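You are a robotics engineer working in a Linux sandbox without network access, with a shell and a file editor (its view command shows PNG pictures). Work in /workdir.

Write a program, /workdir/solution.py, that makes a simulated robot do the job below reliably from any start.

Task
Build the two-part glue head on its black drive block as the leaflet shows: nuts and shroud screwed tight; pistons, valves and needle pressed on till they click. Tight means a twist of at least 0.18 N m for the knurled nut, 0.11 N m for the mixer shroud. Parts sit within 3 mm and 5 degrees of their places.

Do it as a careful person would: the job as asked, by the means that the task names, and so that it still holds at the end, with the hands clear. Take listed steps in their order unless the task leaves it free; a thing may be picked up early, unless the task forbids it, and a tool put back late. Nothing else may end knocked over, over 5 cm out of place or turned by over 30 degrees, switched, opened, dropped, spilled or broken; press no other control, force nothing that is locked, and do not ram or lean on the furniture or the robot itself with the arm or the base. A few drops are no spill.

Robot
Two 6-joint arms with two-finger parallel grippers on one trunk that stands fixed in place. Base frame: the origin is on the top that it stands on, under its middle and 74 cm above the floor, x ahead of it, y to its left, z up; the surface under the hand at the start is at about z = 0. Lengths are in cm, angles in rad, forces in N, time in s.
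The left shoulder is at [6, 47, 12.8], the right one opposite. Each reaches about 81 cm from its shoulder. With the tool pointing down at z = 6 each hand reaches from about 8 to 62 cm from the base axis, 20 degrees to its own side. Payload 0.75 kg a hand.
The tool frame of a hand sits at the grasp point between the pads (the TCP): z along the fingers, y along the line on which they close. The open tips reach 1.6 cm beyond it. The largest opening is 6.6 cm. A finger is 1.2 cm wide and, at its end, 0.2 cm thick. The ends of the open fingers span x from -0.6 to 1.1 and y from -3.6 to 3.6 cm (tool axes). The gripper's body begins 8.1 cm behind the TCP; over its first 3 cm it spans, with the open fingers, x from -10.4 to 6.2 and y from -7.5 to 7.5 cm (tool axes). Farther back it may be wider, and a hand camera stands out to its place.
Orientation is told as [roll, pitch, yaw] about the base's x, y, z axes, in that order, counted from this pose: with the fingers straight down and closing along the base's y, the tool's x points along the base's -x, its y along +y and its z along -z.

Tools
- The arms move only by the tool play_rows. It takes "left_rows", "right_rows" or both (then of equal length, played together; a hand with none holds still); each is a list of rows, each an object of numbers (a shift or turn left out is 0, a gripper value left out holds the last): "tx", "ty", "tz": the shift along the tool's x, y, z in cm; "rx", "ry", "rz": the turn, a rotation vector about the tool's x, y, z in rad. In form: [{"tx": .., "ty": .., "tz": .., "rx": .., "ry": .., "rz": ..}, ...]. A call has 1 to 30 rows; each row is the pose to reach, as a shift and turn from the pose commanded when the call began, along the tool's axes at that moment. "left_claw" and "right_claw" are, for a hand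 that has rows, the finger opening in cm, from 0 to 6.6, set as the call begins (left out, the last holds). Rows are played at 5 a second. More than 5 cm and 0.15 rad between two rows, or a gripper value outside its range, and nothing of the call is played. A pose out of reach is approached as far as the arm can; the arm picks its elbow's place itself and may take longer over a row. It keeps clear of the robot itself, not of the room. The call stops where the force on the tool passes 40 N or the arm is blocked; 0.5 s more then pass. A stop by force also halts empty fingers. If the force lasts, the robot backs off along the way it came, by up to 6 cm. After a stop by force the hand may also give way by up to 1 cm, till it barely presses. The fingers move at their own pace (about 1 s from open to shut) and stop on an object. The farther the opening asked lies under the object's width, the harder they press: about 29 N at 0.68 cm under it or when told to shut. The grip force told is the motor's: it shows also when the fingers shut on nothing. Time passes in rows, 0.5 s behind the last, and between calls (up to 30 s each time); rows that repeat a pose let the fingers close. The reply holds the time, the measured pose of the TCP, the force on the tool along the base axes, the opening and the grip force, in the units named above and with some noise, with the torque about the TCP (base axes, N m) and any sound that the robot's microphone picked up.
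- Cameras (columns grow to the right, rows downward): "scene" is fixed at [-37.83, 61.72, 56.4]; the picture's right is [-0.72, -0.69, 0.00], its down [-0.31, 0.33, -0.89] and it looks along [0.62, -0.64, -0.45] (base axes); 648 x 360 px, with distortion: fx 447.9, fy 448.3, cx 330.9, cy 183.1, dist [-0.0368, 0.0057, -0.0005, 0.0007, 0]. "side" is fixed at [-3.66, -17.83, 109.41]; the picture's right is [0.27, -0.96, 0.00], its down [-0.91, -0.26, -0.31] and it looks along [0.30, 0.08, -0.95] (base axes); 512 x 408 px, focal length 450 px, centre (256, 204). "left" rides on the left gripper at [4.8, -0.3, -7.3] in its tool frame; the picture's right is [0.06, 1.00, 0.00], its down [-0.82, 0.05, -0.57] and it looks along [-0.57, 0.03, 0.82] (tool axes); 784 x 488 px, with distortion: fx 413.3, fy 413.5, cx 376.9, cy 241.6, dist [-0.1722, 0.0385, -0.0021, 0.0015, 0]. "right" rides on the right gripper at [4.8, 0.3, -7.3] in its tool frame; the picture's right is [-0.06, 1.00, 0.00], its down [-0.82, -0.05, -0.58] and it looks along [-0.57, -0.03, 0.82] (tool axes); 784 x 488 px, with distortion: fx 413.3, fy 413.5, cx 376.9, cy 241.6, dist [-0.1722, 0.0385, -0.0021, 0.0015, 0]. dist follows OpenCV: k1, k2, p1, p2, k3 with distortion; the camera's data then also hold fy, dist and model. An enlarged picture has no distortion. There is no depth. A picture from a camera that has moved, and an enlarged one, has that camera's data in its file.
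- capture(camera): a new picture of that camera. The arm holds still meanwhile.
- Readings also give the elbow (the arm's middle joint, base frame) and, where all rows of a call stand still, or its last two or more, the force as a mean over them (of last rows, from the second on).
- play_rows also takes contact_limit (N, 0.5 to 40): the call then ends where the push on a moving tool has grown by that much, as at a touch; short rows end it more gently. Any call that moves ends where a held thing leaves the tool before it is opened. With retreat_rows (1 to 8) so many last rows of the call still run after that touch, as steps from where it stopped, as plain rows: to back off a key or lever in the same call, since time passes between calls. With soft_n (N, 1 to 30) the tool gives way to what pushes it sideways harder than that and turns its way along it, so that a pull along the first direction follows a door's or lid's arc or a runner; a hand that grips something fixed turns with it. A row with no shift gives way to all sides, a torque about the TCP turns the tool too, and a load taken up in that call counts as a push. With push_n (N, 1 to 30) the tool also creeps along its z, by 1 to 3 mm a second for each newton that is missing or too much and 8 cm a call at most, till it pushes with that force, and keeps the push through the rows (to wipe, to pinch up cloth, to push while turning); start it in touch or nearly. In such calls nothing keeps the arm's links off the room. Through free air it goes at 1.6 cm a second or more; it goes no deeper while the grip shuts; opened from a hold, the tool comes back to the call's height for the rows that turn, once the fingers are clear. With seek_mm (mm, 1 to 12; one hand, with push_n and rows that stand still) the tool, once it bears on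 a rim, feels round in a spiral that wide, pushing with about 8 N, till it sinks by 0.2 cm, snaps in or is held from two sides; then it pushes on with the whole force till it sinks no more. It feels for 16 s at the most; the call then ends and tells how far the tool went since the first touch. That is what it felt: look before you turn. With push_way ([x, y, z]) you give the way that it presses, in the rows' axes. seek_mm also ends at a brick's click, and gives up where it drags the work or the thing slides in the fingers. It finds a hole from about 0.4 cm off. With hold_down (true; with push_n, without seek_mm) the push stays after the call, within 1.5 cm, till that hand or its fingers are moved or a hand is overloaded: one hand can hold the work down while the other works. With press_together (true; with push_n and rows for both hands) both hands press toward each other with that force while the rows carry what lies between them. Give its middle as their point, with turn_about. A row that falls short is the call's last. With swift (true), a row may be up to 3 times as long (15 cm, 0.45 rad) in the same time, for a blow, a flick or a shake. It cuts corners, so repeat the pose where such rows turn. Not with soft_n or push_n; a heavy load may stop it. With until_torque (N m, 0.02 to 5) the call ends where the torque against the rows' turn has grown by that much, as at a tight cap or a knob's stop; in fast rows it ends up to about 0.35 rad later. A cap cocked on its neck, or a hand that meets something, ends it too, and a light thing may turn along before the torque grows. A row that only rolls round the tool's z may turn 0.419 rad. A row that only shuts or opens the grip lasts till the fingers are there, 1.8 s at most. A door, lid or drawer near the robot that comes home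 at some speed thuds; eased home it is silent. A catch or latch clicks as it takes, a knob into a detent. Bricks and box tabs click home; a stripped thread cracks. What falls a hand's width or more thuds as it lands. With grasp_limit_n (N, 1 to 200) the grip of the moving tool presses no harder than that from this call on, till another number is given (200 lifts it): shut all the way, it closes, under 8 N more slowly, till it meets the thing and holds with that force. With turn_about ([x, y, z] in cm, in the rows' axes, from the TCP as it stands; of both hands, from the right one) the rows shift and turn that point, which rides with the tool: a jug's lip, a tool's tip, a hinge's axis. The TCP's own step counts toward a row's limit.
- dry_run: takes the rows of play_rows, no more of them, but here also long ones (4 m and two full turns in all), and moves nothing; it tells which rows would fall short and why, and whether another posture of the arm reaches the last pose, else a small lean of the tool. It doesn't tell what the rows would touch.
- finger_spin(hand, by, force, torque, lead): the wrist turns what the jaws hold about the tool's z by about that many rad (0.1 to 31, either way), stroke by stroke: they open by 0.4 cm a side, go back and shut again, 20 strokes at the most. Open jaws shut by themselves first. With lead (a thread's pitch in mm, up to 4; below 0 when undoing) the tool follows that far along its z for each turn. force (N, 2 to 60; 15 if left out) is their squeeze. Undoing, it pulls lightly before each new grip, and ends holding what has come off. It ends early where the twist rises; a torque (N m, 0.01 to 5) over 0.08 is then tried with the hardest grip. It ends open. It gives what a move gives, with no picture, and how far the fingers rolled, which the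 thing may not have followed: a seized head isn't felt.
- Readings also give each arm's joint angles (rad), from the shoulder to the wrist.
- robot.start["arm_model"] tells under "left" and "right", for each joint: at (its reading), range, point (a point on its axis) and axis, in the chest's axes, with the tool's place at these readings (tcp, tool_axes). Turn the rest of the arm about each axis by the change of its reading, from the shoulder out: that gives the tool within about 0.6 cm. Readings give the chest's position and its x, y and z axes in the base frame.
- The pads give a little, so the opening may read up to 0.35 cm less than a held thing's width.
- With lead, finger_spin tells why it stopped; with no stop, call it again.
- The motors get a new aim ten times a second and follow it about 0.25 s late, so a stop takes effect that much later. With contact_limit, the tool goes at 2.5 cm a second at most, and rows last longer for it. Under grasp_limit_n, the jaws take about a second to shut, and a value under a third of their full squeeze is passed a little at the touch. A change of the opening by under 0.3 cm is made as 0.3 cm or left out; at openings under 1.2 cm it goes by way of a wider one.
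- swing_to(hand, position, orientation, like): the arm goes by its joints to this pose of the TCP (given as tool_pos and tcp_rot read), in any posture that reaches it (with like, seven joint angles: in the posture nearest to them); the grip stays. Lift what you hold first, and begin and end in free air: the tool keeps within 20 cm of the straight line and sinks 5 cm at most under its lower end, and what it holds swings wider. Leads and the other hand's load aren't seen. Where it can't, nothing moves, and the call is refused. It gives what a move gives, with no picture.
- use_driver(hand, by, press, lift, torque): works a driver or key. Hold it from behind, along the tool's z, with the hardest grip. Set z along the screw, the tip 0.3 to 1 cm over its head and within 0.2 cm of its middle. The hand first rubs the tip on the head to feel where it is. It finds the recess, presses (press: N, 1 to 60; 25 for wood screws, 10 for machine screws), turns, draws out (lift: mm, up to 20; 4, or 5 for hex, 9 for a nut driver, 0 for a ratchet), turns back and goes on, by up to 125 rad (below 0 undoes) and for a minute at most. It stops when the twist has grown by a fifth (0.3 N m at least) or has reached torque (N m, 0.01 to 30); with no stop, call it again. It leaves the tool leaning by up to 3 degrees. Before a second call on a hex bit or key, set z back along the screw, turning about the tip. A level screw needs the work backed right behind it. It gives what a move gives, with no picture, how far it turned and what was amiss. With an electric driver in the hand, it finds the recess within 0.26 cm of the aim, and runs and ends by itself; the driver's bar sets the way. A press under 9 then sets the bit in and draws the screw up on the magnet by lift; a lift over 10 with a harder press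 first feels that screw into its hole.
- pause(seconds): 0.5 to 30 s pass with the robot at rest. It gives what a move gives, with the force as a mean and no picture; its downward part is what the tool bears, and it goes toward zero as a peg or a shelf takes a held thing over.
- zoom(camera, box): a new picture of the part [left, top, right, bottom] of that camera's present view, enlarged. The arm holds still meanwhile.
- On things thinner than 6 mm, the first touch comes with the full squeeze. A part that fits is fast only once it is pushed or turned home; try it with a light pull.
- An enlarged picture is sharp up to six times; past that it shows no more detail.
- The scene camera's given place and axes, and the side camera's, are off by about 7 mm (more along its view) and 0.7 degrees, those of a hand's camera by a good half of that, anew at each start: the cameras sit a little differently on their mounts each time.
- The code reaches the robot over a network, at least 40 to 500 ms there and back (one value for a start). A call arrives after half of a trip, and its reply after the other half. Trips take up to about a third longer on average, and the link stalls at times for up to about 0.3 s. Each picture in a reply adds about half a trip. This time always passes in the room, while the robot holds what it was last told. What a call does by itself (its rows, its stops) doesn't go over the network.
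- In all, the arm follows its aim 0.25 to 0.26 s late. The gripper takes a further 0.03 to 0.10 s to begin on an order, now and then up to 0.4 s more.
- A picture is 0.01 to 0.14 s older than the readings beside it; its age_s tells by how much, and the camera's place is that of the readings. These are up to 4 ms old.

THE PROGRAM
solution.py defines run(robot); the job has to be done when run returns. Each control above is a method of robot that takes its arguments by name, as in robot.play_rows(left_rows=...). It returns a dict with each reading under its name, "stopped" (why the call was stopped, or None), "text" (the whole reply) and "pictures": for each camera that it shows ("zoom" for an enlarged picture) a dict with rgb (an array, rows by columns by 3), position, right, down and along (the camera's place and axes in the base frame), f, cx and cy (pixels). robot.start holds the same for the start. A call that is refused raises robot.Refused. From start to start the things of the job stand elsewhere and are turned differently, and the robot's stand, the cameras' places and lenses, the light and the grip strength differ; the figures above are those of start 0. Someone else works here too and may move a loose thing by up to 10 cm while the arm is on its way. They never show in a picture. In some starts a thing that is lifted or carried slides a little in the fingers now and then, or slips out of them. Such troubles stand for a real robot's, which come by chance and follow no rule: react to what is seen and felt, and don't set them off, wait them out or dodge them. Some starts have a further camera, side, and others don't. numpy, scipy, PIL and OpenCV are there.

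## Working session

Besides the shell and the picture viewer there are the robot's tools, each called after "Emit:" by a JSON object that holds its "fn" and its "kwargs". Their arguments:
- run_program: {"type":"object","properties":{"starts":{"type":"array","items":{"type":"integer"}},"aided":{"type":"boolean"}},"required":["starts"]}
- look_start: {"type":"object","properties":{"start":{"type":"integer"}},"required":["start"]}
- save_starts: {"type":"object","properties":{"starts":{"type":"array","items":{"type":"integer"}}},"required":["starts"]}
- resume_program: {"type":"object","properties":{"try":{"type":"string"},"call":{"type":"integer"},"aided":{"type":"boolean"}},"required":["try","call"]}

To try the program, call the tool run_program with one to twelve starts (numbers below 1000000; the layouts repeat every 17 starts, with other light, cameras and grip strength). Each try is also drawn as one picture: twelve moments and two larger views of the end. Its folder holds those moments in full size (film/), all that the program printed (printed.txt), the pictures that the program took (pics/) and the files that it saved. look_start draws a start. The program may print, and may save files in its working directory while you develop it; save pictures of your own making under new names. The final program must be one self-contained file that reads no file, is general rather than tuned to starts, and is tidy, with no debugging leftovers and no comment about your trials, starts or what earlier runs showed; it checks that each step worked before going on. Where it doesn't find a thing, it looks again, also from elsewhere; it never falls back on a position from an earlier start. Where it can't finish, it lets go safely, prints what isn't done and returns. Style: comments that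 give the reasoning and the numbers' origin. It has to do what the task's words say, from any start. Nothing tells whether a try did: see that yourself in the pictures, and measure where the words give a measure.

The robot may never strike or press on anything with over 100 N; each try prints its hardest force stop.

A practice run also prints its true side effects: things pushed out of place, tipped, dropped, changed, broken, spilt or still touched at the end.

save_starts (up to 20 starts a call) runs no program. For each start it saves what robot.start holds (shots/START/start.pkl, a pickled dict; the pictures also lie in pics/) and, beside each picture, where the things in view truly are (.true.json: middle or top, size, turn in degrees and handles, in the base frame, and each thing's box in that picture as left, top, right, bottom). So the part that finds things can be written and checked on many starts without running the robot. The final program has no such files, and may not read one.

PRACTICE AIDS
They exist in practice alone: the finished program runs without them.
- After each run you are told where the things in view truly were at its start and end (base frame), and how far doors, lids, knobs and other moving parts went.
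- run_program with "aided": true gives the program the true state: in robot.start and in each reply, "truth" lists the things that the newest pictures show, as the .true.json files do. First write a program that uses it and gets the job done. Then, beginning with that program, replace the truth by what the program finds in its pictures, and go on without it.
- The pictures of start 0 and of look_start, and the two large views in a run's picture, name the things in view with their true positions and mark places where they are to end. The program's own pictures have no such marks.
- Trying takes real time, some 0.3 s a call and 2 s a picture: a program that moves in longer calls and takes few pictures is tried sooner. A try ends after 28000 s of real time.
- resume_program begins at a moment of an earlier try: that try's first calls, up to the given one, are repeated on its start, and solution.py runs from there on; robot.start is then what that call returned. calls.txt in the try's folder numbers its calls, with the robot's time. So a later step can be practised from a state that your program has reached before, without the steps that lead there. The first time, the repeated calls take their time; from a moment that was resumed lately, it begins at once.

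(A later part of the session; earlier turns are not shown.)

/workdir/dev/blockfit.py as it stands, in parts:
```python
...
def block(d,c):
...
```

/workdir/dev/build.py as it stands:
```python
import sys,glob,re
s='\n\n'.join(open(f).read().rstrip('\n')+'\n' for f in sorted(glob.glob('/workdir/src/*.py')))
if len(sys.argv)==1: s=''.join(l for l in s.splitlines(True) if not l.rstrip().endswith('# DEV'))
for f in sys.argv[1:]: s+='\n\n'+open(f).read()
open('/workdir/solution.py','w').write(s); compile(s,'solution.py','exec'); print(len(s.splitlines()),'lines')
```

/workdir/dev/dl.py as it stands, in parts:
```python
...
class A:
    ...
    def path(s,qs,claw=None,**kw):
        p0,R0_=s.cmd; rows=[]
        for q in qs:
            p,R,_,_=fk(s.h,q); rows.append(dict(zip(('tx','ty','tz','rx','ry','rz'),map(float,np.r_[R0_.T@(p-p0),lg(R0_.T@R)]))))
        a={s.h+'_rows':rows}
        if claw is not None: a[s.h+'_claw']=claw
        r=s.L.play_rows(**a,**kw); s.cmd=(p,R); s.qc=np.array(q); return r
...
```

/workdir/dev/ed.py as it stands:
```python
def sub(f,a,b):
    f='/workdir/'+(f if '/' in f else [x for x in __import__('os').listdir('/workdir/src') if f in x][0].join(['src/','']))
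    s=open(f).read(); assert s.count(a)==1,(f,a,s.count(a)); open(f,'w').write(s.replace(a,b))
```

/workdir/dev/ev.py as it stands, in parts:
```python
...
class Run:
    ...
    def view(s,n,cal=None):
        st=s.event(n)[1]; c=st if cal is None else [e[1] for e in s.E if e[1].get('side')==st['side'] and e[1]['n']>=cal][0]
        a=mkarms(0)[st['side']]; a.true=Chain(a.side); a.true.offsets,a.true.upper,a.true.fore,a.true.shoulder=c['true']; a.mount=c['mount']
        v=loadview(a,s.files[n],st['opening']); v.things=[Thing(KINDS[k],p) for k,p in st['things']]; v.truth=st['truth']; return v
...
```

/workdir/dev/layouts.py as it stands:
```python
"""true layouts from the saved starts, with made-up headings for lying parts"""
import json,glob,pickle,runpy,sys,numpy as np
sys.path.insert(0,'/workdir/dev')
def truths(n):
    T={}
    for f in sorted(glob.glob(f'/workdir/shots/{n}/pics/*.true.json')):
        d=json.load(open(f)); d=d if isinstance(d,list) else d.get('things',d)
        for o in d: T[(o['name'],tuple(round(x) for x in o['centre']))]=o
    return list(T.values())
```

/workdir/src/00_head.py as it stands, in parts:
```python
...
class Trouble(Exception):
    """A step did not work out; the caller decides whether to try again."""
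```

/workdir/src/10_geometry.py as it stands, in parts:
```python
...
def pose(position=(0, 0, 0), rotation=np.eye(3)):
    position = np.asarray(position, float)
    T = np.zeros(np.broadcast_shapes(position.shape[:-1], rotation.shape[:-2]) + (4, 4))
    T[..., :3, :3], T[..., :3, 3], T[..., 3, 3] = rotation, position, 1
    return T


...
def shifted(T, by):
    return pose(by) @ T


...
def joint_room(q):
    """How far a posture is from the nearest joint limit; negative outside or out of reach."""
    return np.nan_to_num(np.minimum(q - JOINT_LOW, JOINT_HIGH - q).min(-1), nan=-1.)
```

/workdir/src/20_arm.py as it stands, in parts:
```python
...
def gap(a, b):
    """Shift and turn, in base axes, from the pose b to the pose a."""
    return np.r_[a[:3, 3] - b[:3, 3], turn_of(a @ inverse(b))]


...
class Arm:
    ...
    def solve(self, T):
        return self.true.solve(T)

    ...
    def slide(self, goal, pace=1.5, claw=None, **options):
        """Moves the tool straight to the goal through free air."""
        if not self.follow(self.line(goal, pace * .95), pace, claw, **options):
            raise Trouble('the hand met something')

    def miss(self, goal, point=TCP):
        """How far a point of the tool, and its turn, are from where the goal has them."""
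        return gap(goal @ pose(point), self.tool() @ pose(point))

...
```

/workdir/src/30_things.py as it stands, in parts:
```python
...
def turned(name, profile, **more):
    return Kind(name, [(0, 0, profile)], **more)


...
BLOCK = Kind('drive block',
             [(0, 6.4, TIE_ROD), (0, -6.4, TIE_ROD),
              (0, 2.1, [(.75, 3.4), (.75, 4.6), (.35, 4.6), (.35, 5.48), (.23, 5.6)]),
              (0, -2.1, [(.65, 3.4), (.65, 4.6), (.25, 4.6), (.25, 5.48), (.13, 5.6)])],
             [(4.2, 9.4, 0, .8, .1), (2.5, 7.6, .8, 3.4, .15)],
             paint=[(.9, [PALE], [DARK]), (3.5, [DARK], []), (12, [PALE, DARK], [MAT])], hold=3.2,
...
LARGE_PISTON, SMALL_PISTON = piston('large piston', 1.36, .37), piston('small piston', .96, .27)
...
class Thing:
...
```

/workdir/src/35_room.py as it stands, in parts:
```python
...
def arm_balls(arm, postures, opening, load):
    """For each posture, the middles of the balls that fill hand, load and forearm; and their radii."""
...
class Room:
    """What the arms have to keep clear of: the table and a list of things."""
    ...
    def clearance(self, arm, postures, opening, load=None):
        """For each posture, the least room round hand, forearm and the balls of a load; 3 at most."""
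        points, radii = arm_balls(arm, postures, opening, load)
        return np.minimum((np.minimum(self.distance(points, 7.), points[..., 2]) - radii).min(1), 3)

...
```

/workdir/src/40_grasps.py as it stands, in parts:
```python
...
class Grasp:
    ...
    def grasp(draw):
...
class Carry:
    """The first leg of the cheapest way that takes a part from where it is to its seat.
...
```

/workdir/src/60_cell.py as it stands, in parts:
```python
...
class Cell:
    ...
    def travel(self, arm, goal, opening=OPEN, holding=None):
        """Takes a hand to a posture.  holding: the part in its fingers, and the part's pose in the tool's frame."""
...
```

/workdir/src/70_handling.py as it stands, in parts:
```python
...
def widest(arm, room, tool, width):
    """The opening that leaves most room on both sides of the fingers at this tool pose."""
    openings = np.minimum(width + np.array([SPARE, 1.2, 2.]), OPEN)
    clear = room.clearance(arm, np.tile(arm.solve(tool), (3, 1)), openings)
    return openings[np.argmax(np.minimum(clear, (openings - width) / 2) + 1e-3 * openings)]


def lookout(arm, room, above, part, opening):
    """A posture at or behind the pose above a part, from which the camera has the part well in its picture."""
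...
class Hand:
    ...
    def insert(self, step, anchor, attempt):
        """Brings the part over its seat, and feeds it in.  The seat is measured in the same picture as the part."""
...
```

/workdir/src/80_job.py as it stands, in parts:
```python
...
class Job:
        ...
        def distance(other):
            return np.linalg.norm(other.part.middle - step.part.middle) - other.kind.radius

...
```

View /tmp/a.png

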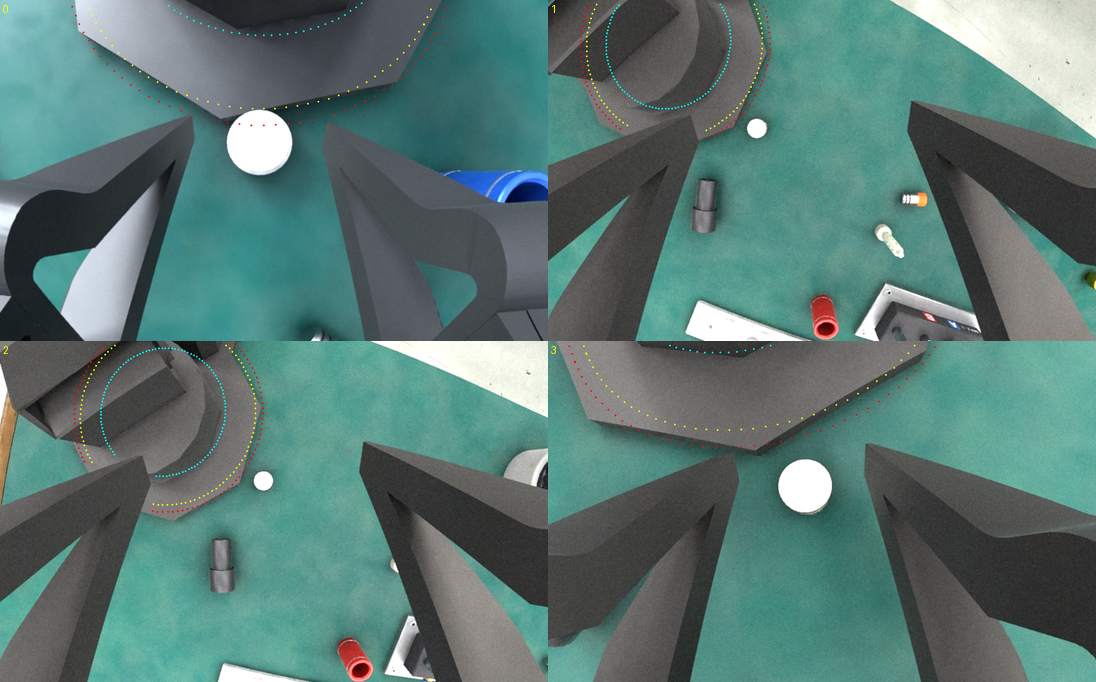

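```bash
cd /workdir/dev; cat > /tmp/e.py <<'EOF'
import sys; sys.path.insert(0,'/workdir/dev')
from ed import sub
sub('30_things','''# The robot refuses to bring a hand into these, round its post and its shoulders; mapped with dry_run.
POST = turned('post', [(5.9, 0), (5.9, 5.6), (3.6, 5.6), (3.6, 14)])
STAND = turned('stand of an arm', [(10.8, 0), (10.8, 10.5), (7, 10.5), (7, 18)])
''','''STAND = turned('stand of an arm', [(10.5, 0), (10.5, .7), (7, .7), (7, 18)])
# The robot refuses to bring a hand into these, round its post and its stands; mapped with dry_run.
POST = turned('post', [(5.9, 0), (5.9, 5.6), (3.6, 5.6), (3.6, 14)])
KEEP_OUT = turned('zone round a stand', [(7, 0), (7, 18)])
KEEP_OUT.prisms = [([2.55, 0, 6], [8.4, 9.75, 2.55], 7.3)]
STANDS = np.array([[6, 47, 0], [6, -47, 0]])
''')
sub('35_room','''        points, radii = arm_balls(arm, postures, opening, load)
        return np.minimum((np.minimum(self.distance(points, 7.), points[..., 2]) - radii).min(1), 3)
''','''        points, radii = arm_balls(arm, postures, opening, load)
        # The robot judges by its own model of the arm how near the hand is to a stand.
        told = points + (arm.chain.tool(postures) - arm.tool(postures))[..., None, :3, 3]
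        room = np.min([self.distance(points, 7.), ROUND_STANDS.distance(told, 7.), points[..., 2]], axis=0)
        return np.minimum((room - radii).min(1), 3)
''')
sub('35_room','''        raise Trouble('no free way for the arm')
''','''        raise Trouble('no free way for the arm')


ROUND_STANDS = Room([Thing(KEEP_OUT, pose(place), .2) for place in STANDS])


def way_up(tool, rise):
    """The tool poses by which a hand leaves a part: straight up, or back along its fingers under a keep-out zone."""
    if np.linalg.norm((tool[..., None, :3, 3] - STANDS)[..., :2], axis=-1).min(initial=99) > 16:
        return [shifted(tool, Z * rise)]
    return [shifted(tool, 1.3 * Z), shifted(tool, 1.3 * Z) @ pose(-Z * rise)]
''')
sub('40_grasps','''    """What speaks against coming straight down to each tool pose from `rise` above; inf if it can't be done."""''',
 '''    """What speaks against coming down to each tool pose from `rise` above; inf if it can't be done."""''')
sub('40_grasps','''    q = arm.solve(np.array([shifted(tools[good], Z * up) for up in np.linspace(0, rise, 3)]))
''','''    q = arm.solve(np.array([tools[good], *way_up(tools[good], rise / 2), way_up(tools[good], rise)[-1]]))
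''')
sub('60_cell',"[Thing(STAND, pose([6, y, 0])) for y in (47, -47)]","[Thing(STAND, pose(place)) for place in STANDS]")
sub('70_handling',"lookout(arm, self.room, shifted(tool, Z * plan.lift), part, opening)","lookout(arm, self.room, way_up(tool, plan.lift)[-1], part, opening)")
sub('70_handling','''        if np.linalg.norm(gap(tool, before) * np.repeat([1, 3], 3)) > .8:
            return False
''','''        way = way_up(tool, plan.lift)
        if (np.linalg.norm(gap(tool, before) * np.repeat([1, 3], 3)) > .8
                or joint_room(arm.solve(np.array([tool, *way]))).min() < -.01):
            return False
        for waypoint in way[:-1]:
            arm.slide(waypoint)
''')
sub('70_handling','''        arm.slide(shifted(tool, Z * plan.lift), 2)
        return True
''','''        for waypoint in way:
            arm.slide(waypoint, 2)
        return True
''')
sub('70_handling','''        arm.slide(shifted(arm.tool(), Z * rise), 2)

    def leave''','''        for waypoint in way_up(arm.tool(), rise):
            arm.slide(waypoint, 2)

    def leave''')
sub('70_handling','''        tool, height = where @ self.plan.grasp.pose, lift
        try:
            self.cell.travel(arm, arm.solve(shifted(tool, Z * lift)), holding=(self.part, self.held))
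        except Trouble:   # then onto whatever is below
            height = arm.tool()[2, 3] - tool[2, 3]
            tool = shifted(arm.tool(), -Z * height)
            where = tool @ self.held
        try:
''','''        tool = where @ self.plan.grasp.pose
        *low, high = way_up(tool, lift)
        try:
            self.cell.travel(arm, arm.solve(high), holding=(self.part, self.held))
            for waypoint in low:
                arm.slide(waypoint)
        except Trouble:   # then onto whatever is below
            tool = shifted(arm.tool(), Z * (tool - arm.tool())[2, 3])
            where = tool @ self.held
        height = (arm.tool() - tool)[2, 3]
        try:
''')
sub('20_arm','''        step = lsq_linear(np.r_[weight @ J, np.eye(6) * 60], np.r_[weight @ self.miss(goal, point), np.zeros(6)],
                          (np.where(one_way > 0, 0, -np.inf), np.where(one_way < 0, 0, np.inf))).x
''','''        low, high = np.where(one_way > 0, 0, -np.inf), np.where(one_way < 0, 0, np.inf)
        high[0] = WAIST_STOP - self.q[0]
        step = lsq_linear(np.r_[weight @ J, np.eye(6) * 60], np.r_[weight @ self.miss(goal, point), np.zeros(6)],
                          (low, high)).x
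''')
sub('20_arm','''        for goal in postures:
            fine''','''        for goal in np.minimum(postures, [WAIST_STOP] + [np.inf] * 5):
            fine''')
sub('10_geometry','''# The waist may only turn from -1.14 to 1.34 before the arm meets its own stand.  The wrist is kept
# bent one way, off the straight posture where rows would leave its two roll joints undecided.
''','''# The waist may only turn from -1.14 to 1.34 before the arm meets its own stand.  The wrist is kept
# bent one way, off the straight posture where rows would leave its two roll joints undecided.
WAIST_STOP = 1.336
''')
EOF
python3 /tmp/e.py; cd ..; python3 dev/build.py exp/dev.py; cd dev; cat plantest.py | head -30; cat > /tmp/t.py <<'EOF'
import sys; sys.path.insert(0,'/workdir/dev')
from ev import *
for run,n,kind in ('033_start53',114,LARGE_PISTON),('033_start47',124,SMALL_PISTON):
    r=Run(run); v=r.view(n); other=[e for e in r.E if e[0]=='picture' and e[1]['side']!=v.arm.side][-1][1]['n']; w=r.view(other)
    arms=sorted([v.arm,w.arm],key=lambda a:a.side); part=[t for t in v.things if t.kind is kind][0]; block=[t for t in v.things if t.kind is BLOCK][0]
    room=Room([t for t in v.things if t is not part])
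    for whim in 0,0,1,2:
        t0=time.time(); c=Carry(arms,room,kind,part.pose,block.pose@pose([0,2.1,4.6]),2.3,whim=whim); T=c.start@c.grasp.pose
        op=widest(c.arm,room,T,c.grasp.width)
        print(run,c.arm.side,'lean %.0f'%np.degrees(np.arccos(-T[2,2])),'cost %.1f'%c.cost,c.to_seat,op,[room.clearance(c.arm,c.arm.solve(x),op)[0].round(2) for x in [T]+way_up(T,c.lift)],c.arm.solve(T),'%.1fs'%(time.time()-t0))
EOF
OMP_NUM_THREADS=1 python3 /tmp/t.py
```

```text
2132 lines
"""plans the whole job offline from the survey of a run: plantest.py RUN..."""
from ev import *
def desc(c):
    G=c.grasp; lean=np.degrees(np.arccos(-G.pose[2,2]))*np.sign(G.pose[2,0]+1e-9)
    return '%s%d%s(%.1f,%.1f)%s'%(c.arm.side[0].upper(),round(lean),'*' if G.makeshift else '',*c.c,'' if c.to_seat else '>' if c.goal[2,2]>.7 else '~') if np.isfinite(c.cost) else 'FAIL'
from layouts import truths
STEPS=leaflet_steps()
def world(n,rng=None):
    b=pickle.load(open('/workdir/dev/blocks.pkl','rb'))[n]; B=np.array([min((14.5,19.5,24.5),key=lambda x:abs(x-b[0])),np.clip(b[1],-8,7),0])
    T=true_things(truths(n))
    for t in T:
        t.margin=1. if t.kind is LEAFLET else .25
        if t.kind is SHROUD: t.pose=pose(t.middle,about(2,np.random.default_rng(n).random()*6.28))@pose(-t.middle)@t.pose
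    return pose(B),[Thing(BLOCK,pose(B)),Thing(POST,pose())]+[Thing(STAND,pose([6,y,0])) for y in(47,-47)]+[slab(max([B[0]+25.5]+[t.middle[0]+3 for t in T if t.kind.width]),70,9)]+T
if __name__=='__main__':
  only=sys.argv[1]
  for n in map(int,sys.argv[2:]):
    arms=list(mkarms(n).values()); B,things=world(n); out=[]; t0=time.time(); P={}
    for s in STEPS: P[s]=max((t for t in things if t.kind is s.kind and t not in P.values()),key=lambda t:t.middle[1])
    fixed=[t for t in things if t not in P.values()]
    for i,s in enumerate(STEPS):
        p=P[s]; built=[Thing(o.kind,B@o.seat) for o in STEPS[:i]]
        then,bare=(Station(arms,Room(t),proper_grasps(s.kind),s.kind,p.pose).costs.min() for t in(fixed+built,fixed))
        if i and then>min(bare+3,8):
            now=[t for t in things if t is not p]; c=Carry(arms,Room(now),s.kind,p.pose,B@s.seat,s.entry+1.3,Room(now+built)); out.append('EARLY '+s.kind.name.split()[-1][:4]+':'+desc(c))
            if np.isfinite(c.cost): p.pose=c.goal
    for s in STEPS:
        p=P[s]; txt=s.kind.name.split()[-1][:4]+':'; room=Room([t for t in things if t is not p])
        if only!='all' and not any(o in s.kind.name for o in only.split(',')): p.pose=B@s.seat; continue
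        for k in range(5):
033_start53 left lean 12 cost 2.7 True 3.42 [np.float64(0.26), np.float64(0.25), np.float64(0.81)] [ 1.08 -0.35  2.7  -0.03  1.   -0.12] 0.4s
033_start53 left lean 12 cost 2.7 True 3.42 [np.float64(0.26), np.float64(0.25), np.float64(0.81)] [ 1.08 -0.35  2.7  -0.03  1.   -0.12] 0.4s
033_start53 left lean 24 cost 3.2 True 3.42 [np.float64(0.28), np.float64(0.44), np.float64(1.37)] [ 1.12 -0.15  2.59 -0.05  1.12 -0.07] 0.5s
033_start53 left lean 24 cost 3.9 True 3.42 [np.float64(0.28), np.float64(0.44), np.float64(1.37)] [ 1.12 -0.15  2.59 -0.05  1.12 -0.07] 0.5s
033_start47 right lean 12 cost inf False 3.92 [np.float64(0.48), np.float64(0.61), np.float64(1.33)] [ 1.26 -0.29  2.67 -0.01  1.02 -0.02] 2.8s
033_start47 right lean 12 cost inf False 3.92 [np.float64(0.48), np.float64(0.61), np.float64(1.33)] [ 1.26 -0.29  2.67 -0.01  1.02 -0.02] 2.8s
033_start47 right lean 24 cost inf False 3.92 [np.float64(0.39), np.float64(0.56), np.float64(1.59)] [ 1.18 -0.11  2.55  0.04  1.16  0.06] 2.6s
033_start47 right lean 12 cost inf False 3.92 [np.float64(0.48), np.float64(0.61), np.float64(1.33)] [ 1.26 -0.29  2.67 -0.01  1.02 -0.02] 2.7s
```

Emit:
{"fn": "run_program", "kwargs": {"starts": [53,58,59,60,61,62,63,64,65,66,67,70], "aided": true}}

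```text
start 53: the program ran to its end; ended at 1008 s after 559 calls; force stops 0; side effects: none; picture: runs/035_start53/film.png
truly, at the start (base frame, cm): resin barrel middle [22.4, 39.5, 2.5], turned -178.0 degrees; hardener barrel middle [23.4, -16.4, 2.5], turned 121.0 degrees; manifold middle [29.1, 19.8, 3.0], turned -92.0 degrees; mixer tube middle [13.0, -18.7, 3.4], turned -12.0 degrees; large piston middle [12.3, 36.8, 0.9], turned -11.0 degrees; small piston middle [14.4, 23.5, 0.9], turned -82.0 degrees; knurled nut middle [0.4, 26.7, 1.1], turned 15.0 degrees; check valve middle [23.3, -24.5, 0.7], turned 109.0 degrees; knurled nut middle [6.0, -31.6, 1.1], turned 118.0 degrees; check valve middle [13.6, 8.4, 0.7], turned -157.0 degrees; mixer shroud middle [26.7, 0.4, 1.4], turned 71.0 degrees; dosing needle middle [33.0, -2.0, 0.6], turned -102.0 degrees; parts box middle [56.7, 43.4, 2.3], turned -87.0 degrees; parts box middle [57.1, 54.8, 2.3], turned -90.0 degrees; push fitting middle [52.1, -45.3, 1.8], turned -89.0 degrees; push fitting middle [52.1, -50.4, 1.8], turned -92.0 degrees
truly, at the end (base frame, cm): resin barrel middle [19.5, 4.1, 5.9], turned 134.0 degrees; hardener barrel middle [19.5, -0.1, 5.9], turned -9.0 degrees; manifold middle [19.5, 2.0, 10.9], turned -90.0 degrees; mixer tube middle [19.5, 2.0, 16.4], turned -75.0 degrees; large piston middle [19.5, 4.1, 5.5], turned 11.0 degrees; small piston middle [19.5, -0.1, 5.5], turned -71.0 degrees; knurled nut middle [19.5, 8.4, 11.5], turned -43.0 degrees; check valve middle [19.5, -0.9, 10.7], turned 57.0 degrees; knurled nut middle [19.5, -4.4, 11.5], turned 120.0 degrees; check valve middle [19.5, 4.9, 10.7], turned -93.0 degrees; mixer shroud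 middle [19.5, 2.0, 15.0], turned 83.0 degrees; dosing needle middle [19.5, 2.0, 20.3], turned 15.0 degrees; push fitting middle [52.1, -40.3, 1.8], turned -94.0 degrees; push fitting middle [52.1, -45.3, 1.8], turned -89.0 degrees; push fitting middle [52.1, -50.4, 1.8], turned -92.0 degrees; spare fitting bin middle [54.0, -45.0, 3.5], turned -88.0 degrees
done 12 calls 559 cpu 72 80:the fingers did not get roun|104:the hand met something|108:the hand met something

start 58: the program ran to its end; ended at 1053 s after 567 calls; force stops 0; side effects: none; picture: runs/035_start58/film.png
truly, at the start (base frame, cm): resin barrel middle [27.4, 24.4, 2.5], turned -67.0 degrees; hardener barrel middle [42.4, -27.3, 2.5], turned 55.0 degrees; manifold middle [25.8, 12.2, 3.0], turned 104.0 degrees; mixer tube middle [22.7, -11.6, 3.4], turned -126.0 degrees; large piston middle [21.3, 35.4, 0.9], turned -171.0 degrees; small piston middle [10.9, 11.8, 0.9], turned -35.0 degrees; knurled nut middle [6.1, 26.6, 1.1], turned 77.0 degrees; check valve middle [28.2, 0.5, 0.7], turned 102.0 degrees; knurled nut middle [35.9, -24.9, 1.1], turned -14.0 degrees; check valve middle [22.6, -38.5, 0.7], turned 124.0 degrees; mixer shroud middle [23.1, -28.1, 1.4], turned 170.0 degrees; dosing needle middle [7.2, -31.1, 0.6], turned 61.0 degrees; peg board middle [30.0, -19.5, 0.9], turned -90.0 degrees; leaflet middle [50.4, 1.3, 13.3], turned -96.0 degrees; push fitting middle [52.1, -40.3, 1.8], turned -94.0 degrees; push fitting middle [55.8, -39.8, 1.8], turned -85.0 degrees
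truly, at the end (base frame, cm): resin barrel middle [19.5, 4.1, 5.9], turned -62.0 degrees; hardener barrel middle [19.5, -0.1, 5.9], turned 162.0 degrees; manifold middle [19.5, 2.0, 10.9], turned -90.0 degrees; mixer tube middle [19.5, 2.0, 16.4], turned -135.0 degrees; large piston middle [19.5, 4.1, 5.5], turned 165.0 degrees; small piston middle [19.5, -0.1, 5.5], turned -24.0 degrees; knurled nut middle [19.5, 8.4, 11.5], turned 20.0 degrees; check valve middle [19.5, 4.9, 10.7], turned 0.0 degrees; knurled nut middle [19.5, -4.4, 11.5], turned -5.0 degrees; check valve middle [19.5, -0.9, 10.7], turned 36.0 degrees; mixer shroud middle [19.5, 2.0, 15.0], turned 93.0 degrees; dosing needle middle [19.5, 2.0, 20.3], turned 19.0 degrees; push fitting middle [52.1, -40.3, 1.8], turned -94.0 degrees; push fitting middle [52.1, -45.3, 1.8], turned -89.0 degrees; push fitting middle [52.1, -50.4, 1.8], turned -92.0 degrees; peg board middle [30.0, -19.5, 0.9], turned -90.0 degrees
done 12 calls 567 cpu 59 388:it did not go in|484:the hand was stopped on its |485:it slipped out of the finger

start 59: the program ran to its end; ended at 941 s after 549 calls; force stops 0; side effects: none; picture: runs/035_start59/film.png
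truly, at the start (base frame, cm): resin barrel middle [8.0, 22.5, 2.5], turned 108.0 degrees; hardener barrel middle [41.8, -33.3, 2.5], turned -11.0 degrees; manifold middle [29.3, 12.9, 3.0], turned -76.0 degrees; mixer tube middle [27.0, -37.4, 3.4], turned -107.0 degrees; large piston middle [20.2, 31.1, 0.9], turned 106.0 degrees; small piston middle [23.2, -17.7, 0.9], turned -170.0 degrees; knurled nut middle [3.9, 7.4, 1.1], turned 32.0 degrees; check valve middle [39.1, 12.0, 0.7], turned -170.0 degrees; knurled nut middle [14.9, -6.1, 1.1], turned -142.0 degrees; check valve middle [39.2, -2.3, 0.7], turned -111.0 degrees; mixer shroud middle [40.0, 3.0, 1.4], turned -165.0 degrees; dosing needle middle [5.8, -8.1, 0.6], turned 16.0 degrees; leaflet middle [56.8, 4.0, 13.3], turned -86.0 degrees; peg board middle [35.0, -24.5, 0.9], turned -90.0 degrees
truly, at the end (base frame, cm): resin barrel middle [24.5, -0.9, 5.9], turned -152.0 degrees; hardener barrel middle [24.5, -5.1, 5.9], turned 33.0 degrees; manifold middle [24.5, -3.0, 10.9], turned -90.0 degrees; mixer tube middle [24.5, -3.0, 16.4], turned -70.0 degrees; large piston middle [24.5, -0.9, 5.5], turned 82.0 degrees; small piston middle [24.5, -5.1, 5.5], turned -145.0 degrees; knurled nut middle [24.5, 3.4, 11.5], turned -14.0 degrees; check valve middle [24.5, -0.1, 10.7], turned -77.0 degrees; knurled nut middle [24.5, -9.4, 11.5], turned -76.0 degrees; check valve middle [24.5, -5.9, 10.7], turned 148.0 degrees; mixer shroud middle [24.5, -3.0, 15.0], turned -17.0 degrees; dosing needle middle [24.5, -3.0, 20.3], turned -10.0 degrees; peg board middle [35.0, -24.5, 0.9], turned -90.0 degrees; push fitting middle [57.1, -45.3, 1.8], turned -94.0 degrees; push fitting middle [57.1, -50.3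, 1.8], turned -89.0 degrees; spare fitting bin middle [59.0, -50.0, 3.5], turned -88.0 degrees
done 12 calls 549 cpu 74

start 60: the program ran to its end; ended at 181 s after 91 calls; force stops 0; side effects: none; picture: runs/035_start60/film.png
truly, at the start (base frame, cm): resin barrel middle [4.5, 24.7, 2.5], turned -27.0 degrees; hardener barrel middle [29.7, 0.7, 2.5], turned 169.0 degrees; manifold middle [31.3, 11.9, 3.0], turned 73.0 degrees; mixer tube middle [16.3, -26.8, 3.4], turned 67.0 degrees; large piston middle [18.6, 25.9, 0.9], turned -33.0 degrees; small piston middle [11.5, -7.6, 0.9], turned -11.0 degrees; knurled nut middle [24.9, 24.3, 1.1], turned -56.0 degrees; check valve middle [14.9, -19.2, 0.7], turned 30.0 degrees; knurled nut middle [23.3, -18.8, 1.1], turned 132.0 degrees; check valve middle [2.0, -27.2, 0.7], turned -143.0 degrees; mixer shroud middle [22.5, -9.4, 1.7], turned -20.0 degrees; dosing needle middle [23.0, -23.3, 0.6], turned 155.0 degrees; peg board middle [30.0, -19.5, 0.9], turned -90.0 degrees; leaflet middle [50.2, -6.1, 13.3], turned -94.0 degrees; push fitting middle [52.1, -40.3, 1.8], turned -94.0 degrees; push fitting middle [55.8, -39.8, 1.8], turned -85.0 degrees
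truly, at the end (base frame, cm): resin barrel middle [4.5, 24.7, 2.5], turned -27.0 degrees; hardener barrel middle [29.7, 0.7, 2.5], turned 169.0 degrees; manifold middle [31.3, 11.9, 3.0], turned 73.0 degrees; mixer tube middle [16.3, -26.8, 3.4], turned 67.0 degrees; large piston middle [18.6, 25.9, 0.9], turned -33.0 degrees; small piston middle [11.5, -7.6, 0.9], turned -11.0 degrees; knurled nut middle [24.9, 24.3, 1.1], turned -56.0 degrees; check valve middle [14.9, -19.2, 0.7], turned 30.0 degrees; knurled nut middle [23.3, -18.8, 1.1], turned 132.0 degrees; check valve middle [2.0, -27.2, 0.7], turned -143.0 degrees; mixer shroud middle [22.5, -9.4, 1.7], turned -20.0 degrees; dosing needle middle [23.0, -23.3, 0.6], turned 155.0 degrees; push fitting middle [52.1, -40.3, 1.8], turned -94.0 degrees; push fitting middle [52.1, -45.3, 1.8], turned -89.0 degrees; push fitting middle [52.1, -50.4, 1.8], turned -92.0 degrees; peg board middle [30.0, -19.5, 0.9], turned -90.0 degrees
Stopped: the resin barrel was not found.
Not done: large piston, small piston, resin barrel, hardener barrel, manifold, knurled nut, knurled nut, check valve, check valve, mixer tube, mixer shroud, dosing needle
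done 0 calls 91 cpu 46

start 61: the program ran to its end; ended at 951 s after 546 calls; force stops 0; side effects: none; picture: runs/035_start61/film.png
truly, at the start (base frame, cm): resin barrel middle [33.8, 16.4, 2.5], turned -102.0 degrees; hardener barrel middle [38.9, 0.7, 2.5], turned -47.0 degrees; manifold middle [27.2, 38.7, 3.0], turned 29.0 degrees; mixer tube middle [24.6, -5.2, 3.4], turned -172.0 degrees; large piston middle [22.6, 29.0, 0.9], turned -36.0 degrees; small piston middle [9.4, 0.1, 0.9], turned 145.0 degrees; knurled nut middle [6.7, 31.7, 1.1], turned 18.0 degrees; check valve middle [19.7, -13.3, 0.7], turned 169.0 degrees; knurled nut middle [14.3, -28.0, 1.1], turned 56.0 degrees; check valve middle [38.8, 7.4, 0.7], turned -124.0 degrees; mixer shroud middle [43.1, -17.1, 1.4], turned -107.0 degrees; dosing needle middle [26.1, -18.3, 0.6], turned -105.0 degrees; push fitting middle [57.1, -45.4, 1.8], turned -92.0 degrees; push fitting middle [57.1, -40.3, 1.8], turned -89.0 degrees; parts box middle [61.7, 48.4, 2.3], turned -87.0 degrees; leaflet middle [55.3, 17.2, 13.3], turned -95.0 degrees
truly, at the end (base frame, cm): resin barrel middle [24.5, 9.1, 5.9], turned -121.0 degrees; hardener barrel middle [24.5, 4.9, 5.9], turned 176.0 degrees; manifold middle [24.5, 7.0, 10.9], turned -90.0 degrees; mixer tube middle [24.5, 7.0, 16.4], turned 59.0 degrees; large piston middle [24.5, 9.1, 5.5], turned -47.0 degrees; small piston middle [24.5, 4.9, 5.5], turned 41.0 degrees; knurled nut middle [24.5, 13.4, 11.5], turned -39.0 degrees; check valve middle [24.5, 4.1, 10.7], turned -107.0 degrees; knurled nut middle [24.5, 0.6, 11.5], turned -15.0 degrees; check valve middle [24.5, 9.9, 10.7], turned -75.0 degrees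; mixer shroud middle [24.5, 7.0, 15.0], turned -75.0 degrees; dosing needle middle [24.5, 7.0, 20.3], turned -43.0 degrees; push fitting middle [57.1, -40.3, 1.8], turned -89.0 degrees; push fitting middle [57.1, -45.4, 1.8], turned -92.0 degrees; push fitting middle [57.1, -35.3, 1.8], turned -94.0 degrees; peg board middle [35.0, -14.5, 0.9], turned -90.0 degrees
done 12 calls 546 cpu 63 185:the hand met something

start 62: the program ran to its end; ended at 1036 s after 621 calls; force stops 0; side effects: none; picture: runs/035_start62/film.png
truly, at the start (base frame, cm): resin barrel middle [28.1, 11.3, 2.5], turned -82.0 degrees; hardener barrel middle [29.6, -35.8, 2.5], turned -70.0 degrees; manifold middle [17.4, 29.8, 3.0], turned 147.0 degrees; mixer tube middle [36.3, -16.2, 4.2], turned 81.0 degrees; large piston middle [11.8, 19.8, 0.9], turned 21.0 degrees; small piston middle [32.2, 6.5, 0.9], turned 9.0 degrees; knurled nut middle [9.8, -8.2, 1.1], turned 39.0 degrees; check valve middle [12.8, 8.5, 0.7], turned -34.0 degrees; knurled nut middle [18.9, -45.4, 1.1], turned 92.0 degrees; check valve middle [21.6, -20.0, 0.7], turned -89.0 degrees; mixer shroud middle [23.0, -16.6, 1.4], turned -97.0 degrees; dosing needle middle [14.7, -25.6, 0.6], turned 32.0 degrees; peg board middle [34.9, -14.5, 0.9], turned -96.0 degrees; leaflet middle [50.3, -8.9, 13.3], turned -91.0 degrees; parts box middle [57.1, 49.8, 2.3], turned -90.0 degrees; parts box middle [56.7, 38.3, 2.3], turned -87.0 degrees
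truly, at the end (base frame, cm): resin barrel middle [19.5, -0.9, 5.9], turned -59.0 degrees; hardener barrel middle [19.5, -5.1, 5.9], turned -42.0 degrees; manifold middle [19.5, -3.0, 10.9], turned -90.0 degrees; mixer tube middle [19.5, -3.0, 16.4], turned 104.0 degrees; large piston middle [19.5, -0.9, 5.5], turned 11.0 degrees; small piston middle [19.5, -5.1, 5.5], turned 84.0 degrees; knurled nut middle [19.5, 3.4, 11.5], turned 78.0 degrees; check valve middle [19.5, -0.2, 10.7], turned 77.0 degrees; knurled nut middle [19.5, -9.4, 11.5], turned 140.0 degrees; check valve middle [19.5, -6.0, 10.7], turned 109.0 degrees; mixer shroud middle [19.5, -3.0, 15.0], turned -152.0 degrees; dosing needle middle [19.5, -3.0, 20.3], turned -20.0 degrees; push fitting middle [52.1, -45.3, 1.8], turned -94.0 degrees; push fitting middle [52.1, -50.3, 1.8], turned -89.0 degrees; spare fitting bin middle [54.0, -50.0, 3.5], turned -88.0 degrees; push fitting middle [55.8, -44.8, 1.8], turned -85.0 degrees
done 12 calls 621 cpu 72 123:it did not go in|169:it is not where it was|525:it is not where it was

start 63: the program ran to its end; ended at 1074 s after 536 calls; force stops 0; side effects: none; picture: runs/035_start63/film.png
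truly, at the start (base frame, cm): resin barrel middle [33.2, 22.5, 2.5], turned -103.0 degrees; hardener barrel middle [0.1, -22.1, 2.5], turned 147.0 degrees; manifold middle [24.5, 27.6, 3.0], turned -98.0 degrees; mixer tube middle [35.5, 5.6, 3.4], turned 52.0 degrees; large piston middle [35.4, 15.2, 0.9], turned 18.0 degrees; small piston middle [10.5, -8.8, 0.9], turned -90.0 degrees; knurled nut middle [14.9, 17.5, 1.1], turned 117.0 degrees; check valve middle [31.7, -6.2, 0.7], turned -122.0 degrees; knurled nut middle [7.6, -13.3, 1.1], turned -65.0 degrees; check valve middle [11.8, -22.9, 0.7], turned -151.0 degrees; mixer shroud middle [22.1, -35.3, 1.4], turned -85.0 degrees; dosing needle middle [16.3, -15.3, 0.6], turned -31.0 degrees; leaflet middle [50.0, 14.3, 13.3], turned -89.0 degrees; peg board middle [30.0, -19.5, 0.9], turned -90.0 degrees; parts box middle [56.7, 43.3, 2.3], turned -87.0 degrees; push fitting middle [52.1, -40.3, 1.8], turned -94.0 degrees
truly, at the end (base frame, cm): resin barrel middle [19.5, 4.1, 5.9], turned -98.0 degrees; hardener barrel middle [19.5, -0.1, 5.9], turned 78.0 degrees; manifold middle [19.5, 2.0, 10.9], turned -90.0 degrees; mixer tube middle [19.5, 2.0, 16.4], turned 75.0 degrees; large piston middle [19.5, 4.1, 5.5], turned 5.0 degrees; small piston middle [19.5, -0.1, 5.5], turned -70.0 degrees; knurled nut middle [19.5, 8.4, 11.5], turned 38.0 degrees; check valve middle [19.5, 4.9, 10.7], turned -85.0 degrees; knurled nut middle [19.5, -4.4, 11.5], turned -74.0 degrees; check valve middle [19.5, -0.9, 10.7], turned 90.0 degrees; mixer shroud middle [19.5, 2.0, 15.0], turned -40.0 degrees; dosing needle middle [19.4, 2.0, 20.3], turned -32.0 degrees; push fitting middle [52.1, -40.3, 1.8], turned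 -94.0 degrees; push fitting middle [52.1, -45.3, 1.8], turned -89.0 degrees; push fitting middle [52.1, -50.4, 1.8], turned -92.0 degrees; spare fitting bin middle [54.0, -45.0, 3.5], turned -88.0 degrees
done 12 calls 536 cpu 62

start 64: the program ran to its end; ended at 1033 s after 577 calls; force stops 0; side effects: none; picture: runs/035_start64/film.png
truly, at the start (base frame, cm): resin barrel middle [35.0, 8.5, 2.5], turned -143.0 degrees; hardener barrel middle [26.3, -18.5, 2.5], turned -72.0 degrees; manifold middle [29.3, 36.3, 3.0], turned 86.0 degrees; mixer tube middle [14.3, -16.2, 3.4], turned -161.0 degrees; large piston middle [44.7, 20.9, 0.9], turned -40.0 degrees; small piston middle [7.9, -28.5, 0.9], turned 98.0 degrees; knurled nut middle [8.3, 20.6, 1.1], turned 169.0 degrees; check valve middle [22.5, 8.2, 0.7], turned 43.0 degrees; knurled nut middle [34.8, -6.2, 1.1], turned 26.0 degrees; check valve middle [9.2, -14.9, 0.7], turned -68.0 degrees; mixer shroud middle [19.4, -36.3, 1.4], turned -85.0 degrees; dosing needle middle [39.4, -0.7, 0.6], turned 95.0 degrees; peg board middle [35.0, -24.5, 0.9], turned -90.0 degrees; leaflet middle [56.2, -8.7, 13.3], turned -96.0 degrees
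truly, at the end (base frame, cm): resin barrel middle [24.5, -0.9, 5.9], turned -164.0 degrees; hardener barrel middle [24.5, -5.1, 5.9], turned -61.0 degrees; manifold middle [24.5, -3.0, 10.9], turned -90.0 degrees; mixer tube middle [24.5, -3.0, 16.4], turned -89.0 degrees; large piston middle [24.5, -0.9, 5.5], turned -85.0 degrees; small piston middle [24.5, -5.1, 5.5], turned 132.0 degrees; knurled nut middle [24.5, 3.4, 11.5], turned 155.0 degrees; check valve middle [24.5, -0.1, 10.7], turned -117.0 degrees; knurled nut middle [24.5, -9.4, 11.5], turned 17.0 degrees; check valve middle [24.5, -5.9, 10.7], turned 124.0 degrees; mixer shroud middle [24.5, -3.0, 15.0], turned -31.0 degrees; dosing needle middle [24.5, -3.0, 20.3], turned -20.0 degrees; peg board middle [35.0, -24.5, 0.9], turned -90.0 degrees; push fitting middle [57.1, -45.3, 1.8], turned -94.0 degrees; push fitting middle [57.1, -50.3, 1.8], turned -89.0 degrees; push fitting middle [57.1, -55.4, 1.8], turned -92.0 degrees
done 12 calls 577 cpu 64 98:it did not go in

start 65: the program ran to its end; ended at 1113 s after 554 calls; force stops 0; side effects: none; picture: runs/035_start65/film.png
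truly, at the start (base frame, cm): resin barrel middle [1.4, 13.4, 2.5], turned 157.0 degrees; hardener barrel middle [0.6, -20.3, 2.5], turned 143.0 degrees; manifold middle [23.8, 0.1, 3.0], turned 133.0 degrees; mixer tube middle [28.9, -14.0, 3.4], turned -21.0 degrees; large piston middle [9.3, 27.9, 0.9], turned -46.0 degrees; small piston middle [5.2, 5.8, 0.9], turned -114.0 degrees; knurled nut middle [19.9, 18.4, 1.1], turned 147.0 degrees; check valve middle [2.8, -30.9, 0.7], turned 124.0 degrees; knurled nut middle [40.5, -37.4, 1.1], turned 87.0 degrees; check valve middle [32.3, -31.3, 0.7], turned -84.0 degrees; mixer shroud middle [20.8, -17.6, 1.4], turned -77.0 degrees; dosing needle middle [6.0, -7.0, 0.6], turned -30.0 degrees; leaflet middle [45.4, 2.6, 13.3], turned -98.0 degrees; peg board middle [25.0, -29.5, 0.9], turned -90.0 degrees; push fitting middle [47.1, -50.3, 1.8], turned -94.0 degrees; push fitting middle [50.8, -49.8, 1.8], turned -85.0 degrees
truly, at the end (base frame, cm): resin barrel middle [14.5, -5.9, 5.9], turned 147.0 degrees; hardener barrel middle [14.5, -10.1, 5.9], turned 77.0 degrees; manifold middle [14.5, -8.0, 10.9], turned -90.0 degrees; mixer tube middle [14.5, -8.0, 16.4], turned -53.0 degrees; large piston middle [14.5, -5.9, 5.5], turned 2.0 degrees; small piston middle [14.5, -10.1, 5.5], turned -125.0 degrees; knurled nut middle [14.5, -1.6, 11.5], turned 168.0 degrees; check valve middle [14.5, -5.1, 10.7], turned 41.0 degrees; knurled nut middle [14.5, -14.4, 11.5], turned -32.0 degrees; check valve middle [14.5, -10.9, 10.7], turned 22.0 degrees; mixer shroud middle [14.5, -8.0, 15.0], turned -5.0 degrees; dosing needle middle [14.5, -8.1, 20.3], turned 40.0 degrees; peg board middle [25.0, -29.5, 0.9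], turned -90.0 degrees; push fitting middle [47.1, -50.3, 1.8], turned -94.0 degrees; push fitting middle [47.1, -55.3, 1.8], turned -89.0 degrees; parts box middle [52.1, 44.8, 2.3], turned -90.0 degrees
done 12 calls 554 cpu 70

start 66: the program ran to its end; ended at 1056 s after 518 calls; force stops 0; side effects: none; picture: runs/035_start66/film.png
truly, at the start (base frame, cm): resin barrel middle [31.5, 15.0, 2.5], turned -67.0 degrees; hardener barrel middle [35.9, -6.5, 2.5], turned 169.0 degrees; manifold middle [15.2, 6.6, 3.0], turned -97.0 degrees; mixer tube middle [41.6, -17.1, 3.4], turned 142.0 degrees; large piston middle [35.2, 20.4, 0.9], turned -178.0 degrees; small piston middle [37.8, 5.6, 0.9], turned -81.0 degrees; knurled nut middle [11.4, 27.7, 1.1], turned 133.0 degrees; check valve middle [18.2, -6.1, 0.7], turned 45.0 degrees; knurled nut middle [27.4, -17.5, 1.1], turned -42.0 degrees; check valve middle [36.9, -11.7, 0.7], turned -106.0 degrees; mixer shroud middle [26.5, -27.1, 1.4], turned 34.0 degrees; dosing needle middle [20.1, -16.3, 0.6], turned 137.0 degrees; leaflet middle [53.4, 7.7, 13.3], turned -85.0 degrees; peg board middle [35.0, -24.5, 0.9], turned -90.0 degrees; parts box middle [61.7, 38.3, 2.3], turned -87.0 degrees
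truly, at the end (base frame, cm): resin barrel middle [24.5, -0.9, 5.9], turned -90.0 degrees; hardener barrel middle [24.5, -5.1, 5.9], turned 167.0 degrees; manifold middle [24.5, -3.0, 10.9], turned -90.0 degrees; mixer tube middle [24.5, -3.0, 16.4], turned 167.0 degrees; large piston middle [24.5, -0.9, 5.5], turned 147.0 degrees; small piston middle [24.5, -5.1, 5.5], turned -104.0 degrees; knurled nut middle [24.5, 3.4, 11.5], turned 110.0 degrees; check valve middle [24.5, -0.1, 10.7], turned 75.0 degrees; knurled nut middle [24.5, -9.4, 11.5], turned -60.0 degrees; check valve middle [24.5, -5.9, 10.7], turned 107.0 degrees; mixer shroud middle [24.5, -3.0, 15.0], turned -59.0 degrees; dosing needle middle [24.5, -3.0, 20.3], turned -21.0 degrees; peg board middle [35.0, -24.5, 0.9], turned -90.0 degrees; push fitting middle [57.1, -45.3, 1.8], turned -94.0 degrees; push fitting middle [57.1, -50.3, 1.8], turned -89.0 degrees; spare fitting bin middle [59.0, -50.0, 3.5], turned -88.0 degrees
done 12 calls 518 cpu 60 162:it did not go in

start 67: the program ran to its end; ended at 1188 s after 675 calls; force stops 0; side effects: none; picture: runs/035_start67/film.png
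truly, at the start (base frame, cm): resin barrel middle [39.1, -10.0, 2.5], turned 65.0 degrees; hardener barrel middle [16.3, -31.6, 2.5], turned 179.0 degrees; manifold middle [3.6, 24.2, 3.0], turned -79.0 degrees; mixer tube middle [15.0, -21.3, 3.4], turned -110.0 degrees; large piston middle [6.5, -8.2, 0.9], turned -104.0 degrees; small piston middle [21.5, -38.0, 0.9], turned -94.0 degrees; knurled nut middle [30.9, 27.7, 1.1], turned 118.0 degrees; check valve middle [34.2, -2.5, 0.7], turned 32.0 degrees; knurled nut middle [28.1, -38.7, 1.1], turned -95.0 degrees; check valve middle [32.8, -11.5, 0.7], turned -156.0 degrees; mixer shroud middle [46.6, -26.5, 1.4], turned 8.0 degrees; dosing needle middle [36.7, -18.2, 0.8], turned -78.0 degrees; peg board middle [32.8, -22.9, 0.9], turned -90.0 degrees; leaflet middle [54.9, -1.1, 13.3], turned -85.0 degrees
truly, at the end (base frame, cm): resin barrel middle [24.5, -0.9, 5.9], turned 84.0 degrees; hardener barrel middle [24.5, -5.1, 5.9], turned -158.0 degrees; manifold middle [24.5, -3.0, 10.9], turned -90.0 degrees; mixer tube middle [24.5, -3.0, 16.4], turned -121.0 degrees; small piston middle [24.5, -5.1, 5.5], turned -59.0 degrees; knurled nut middle [24.5, 3.4, 11.5], turned 81.0 degrees; check valve middle [24.5, -0.1, 10.7], turned 106.0 degrees; knurled nut middle [24.5, -9.4, 11.5], turned 27.0 degrees; check valve middle [24.5, -5.9, 10.7], turned 10.0 degrees; mixer shroud middle [24.5, -3.0, 15.0], turned 167.0 degrees; dosing needle middle [24.5, -3.0, 20.3], turned -65.0 degrees; peg board middle [32.8, -23.0, 0.9], turned -90.0 degrees; push fitting middle [57.1, -45.3, 1.8], turned -94.0 degrees; push fitting middle [57.1, -50.3, 1.8], turned -89.0 degrees; push fitting middle [57.1, -55.4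, 1.8], turned -92.0 degrees; spare fitting bin middle [59.0, -50.0, 3.5], turned -88.0 degrees
done 12 calls 675 cpu 86 114:it did not go in|333:it slipped out of the finger|372:the knurled nut is lost

start 70: the program ran to its end; ended at 1019 s after 569 calls; force stops 0; side effects: none; picture: runs/035_start70/film.png
truly, at the start (base frame, cm): resin barrel middle [22.4, 39.5, 2.5], turned -178.0 degrees; hardener barrel middle [23.4, -16.4, 2.5], turned 121.0 degrees; manifold middle [29.1, 19.8, 3.0], turned -92.0 degrees; mixer tube middle [13.0, -18.7, 3.4], turned -12.0 degrees; large piston middle [12.3, 36.8, 0.9], turned -11.0 degrees; small piston middle [14.4, 23.5, 0.9], turned -82.0 degrees; knurled nut middle [0.4, 26.7, 1.1], turned 15.0 degrees; check valve middle [23.3, -24.5, 0.7], turned 109.0 degrees; knurled nut middle [6.0, -31.6, 1.1], turned 118.0 degrees; check valve middle [13.6, 8.4, 0.7], turned -157.0 degrees; mixer shroud middle [26.7, 0.4, 1.4], turned 71.0 degrees; dosing needle middle [33.0, -2.0, 0.6], turned -102.0 degrees; parts box middle [56.7, 43.4, 2.3], turned -87.0 degrees; parts box middle [57.1, 54.8, 2.3], turned -90.0 degrees; push fitting middle [52.1, -45.3, 1.8], turned -89.0 degrees; push fitting middle [52.1, -50.4, 1.8], turned -92.0 degrees
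truly, at the end (base frame, cm): resin barrel middle [19.5, 4.1, 5.9], turned 145.0 degrees; hardener barrel middle [19.5, -0.1, 5.9], turned -2.0 degrees; manifold middle [19.5, 2.0, 10.9], turned -90.0 degrees; mixer tube middle [19.5, 2.0, 16.4], turned -62.0 degrees; large piston middle [19.5, 4.1, 5.5], turned -11.0 degrees; small piston middle [19.5, -0.1, 5.5], turned -74.0 degrees; knurled nut middle [19.5, 8.4, 11.5], turned -47.0 degrees; check valve middle [19.5, -0.8, 10.7], turned -100.0 degrees; knurled nut middle [19.5, -4.4, 11.5], turned 106.0 degrees; check valve middle [19.5, 4.9, 10.7], turned -95.0 degrees; mixer shroud middle [19.5, 2.0, 15.0], turned 108.0 degrees; dosing needle middle [19.5, 2.0, 20.3], turned 15.0 degrees; push fitting middle [52.1, -40.3, 1.8], turned -94.0 degrees; push fitting middle [52.1, -45.3, 1.8], turned -89.0 degrees; push fitting middle [52.1, -50.4, 1.8], turned -92.0 degrees; spare fitting bin middle [54.0, -45.0, 3.5], turned -88.0 degrees
done 12 calls 569 cpu 60
```

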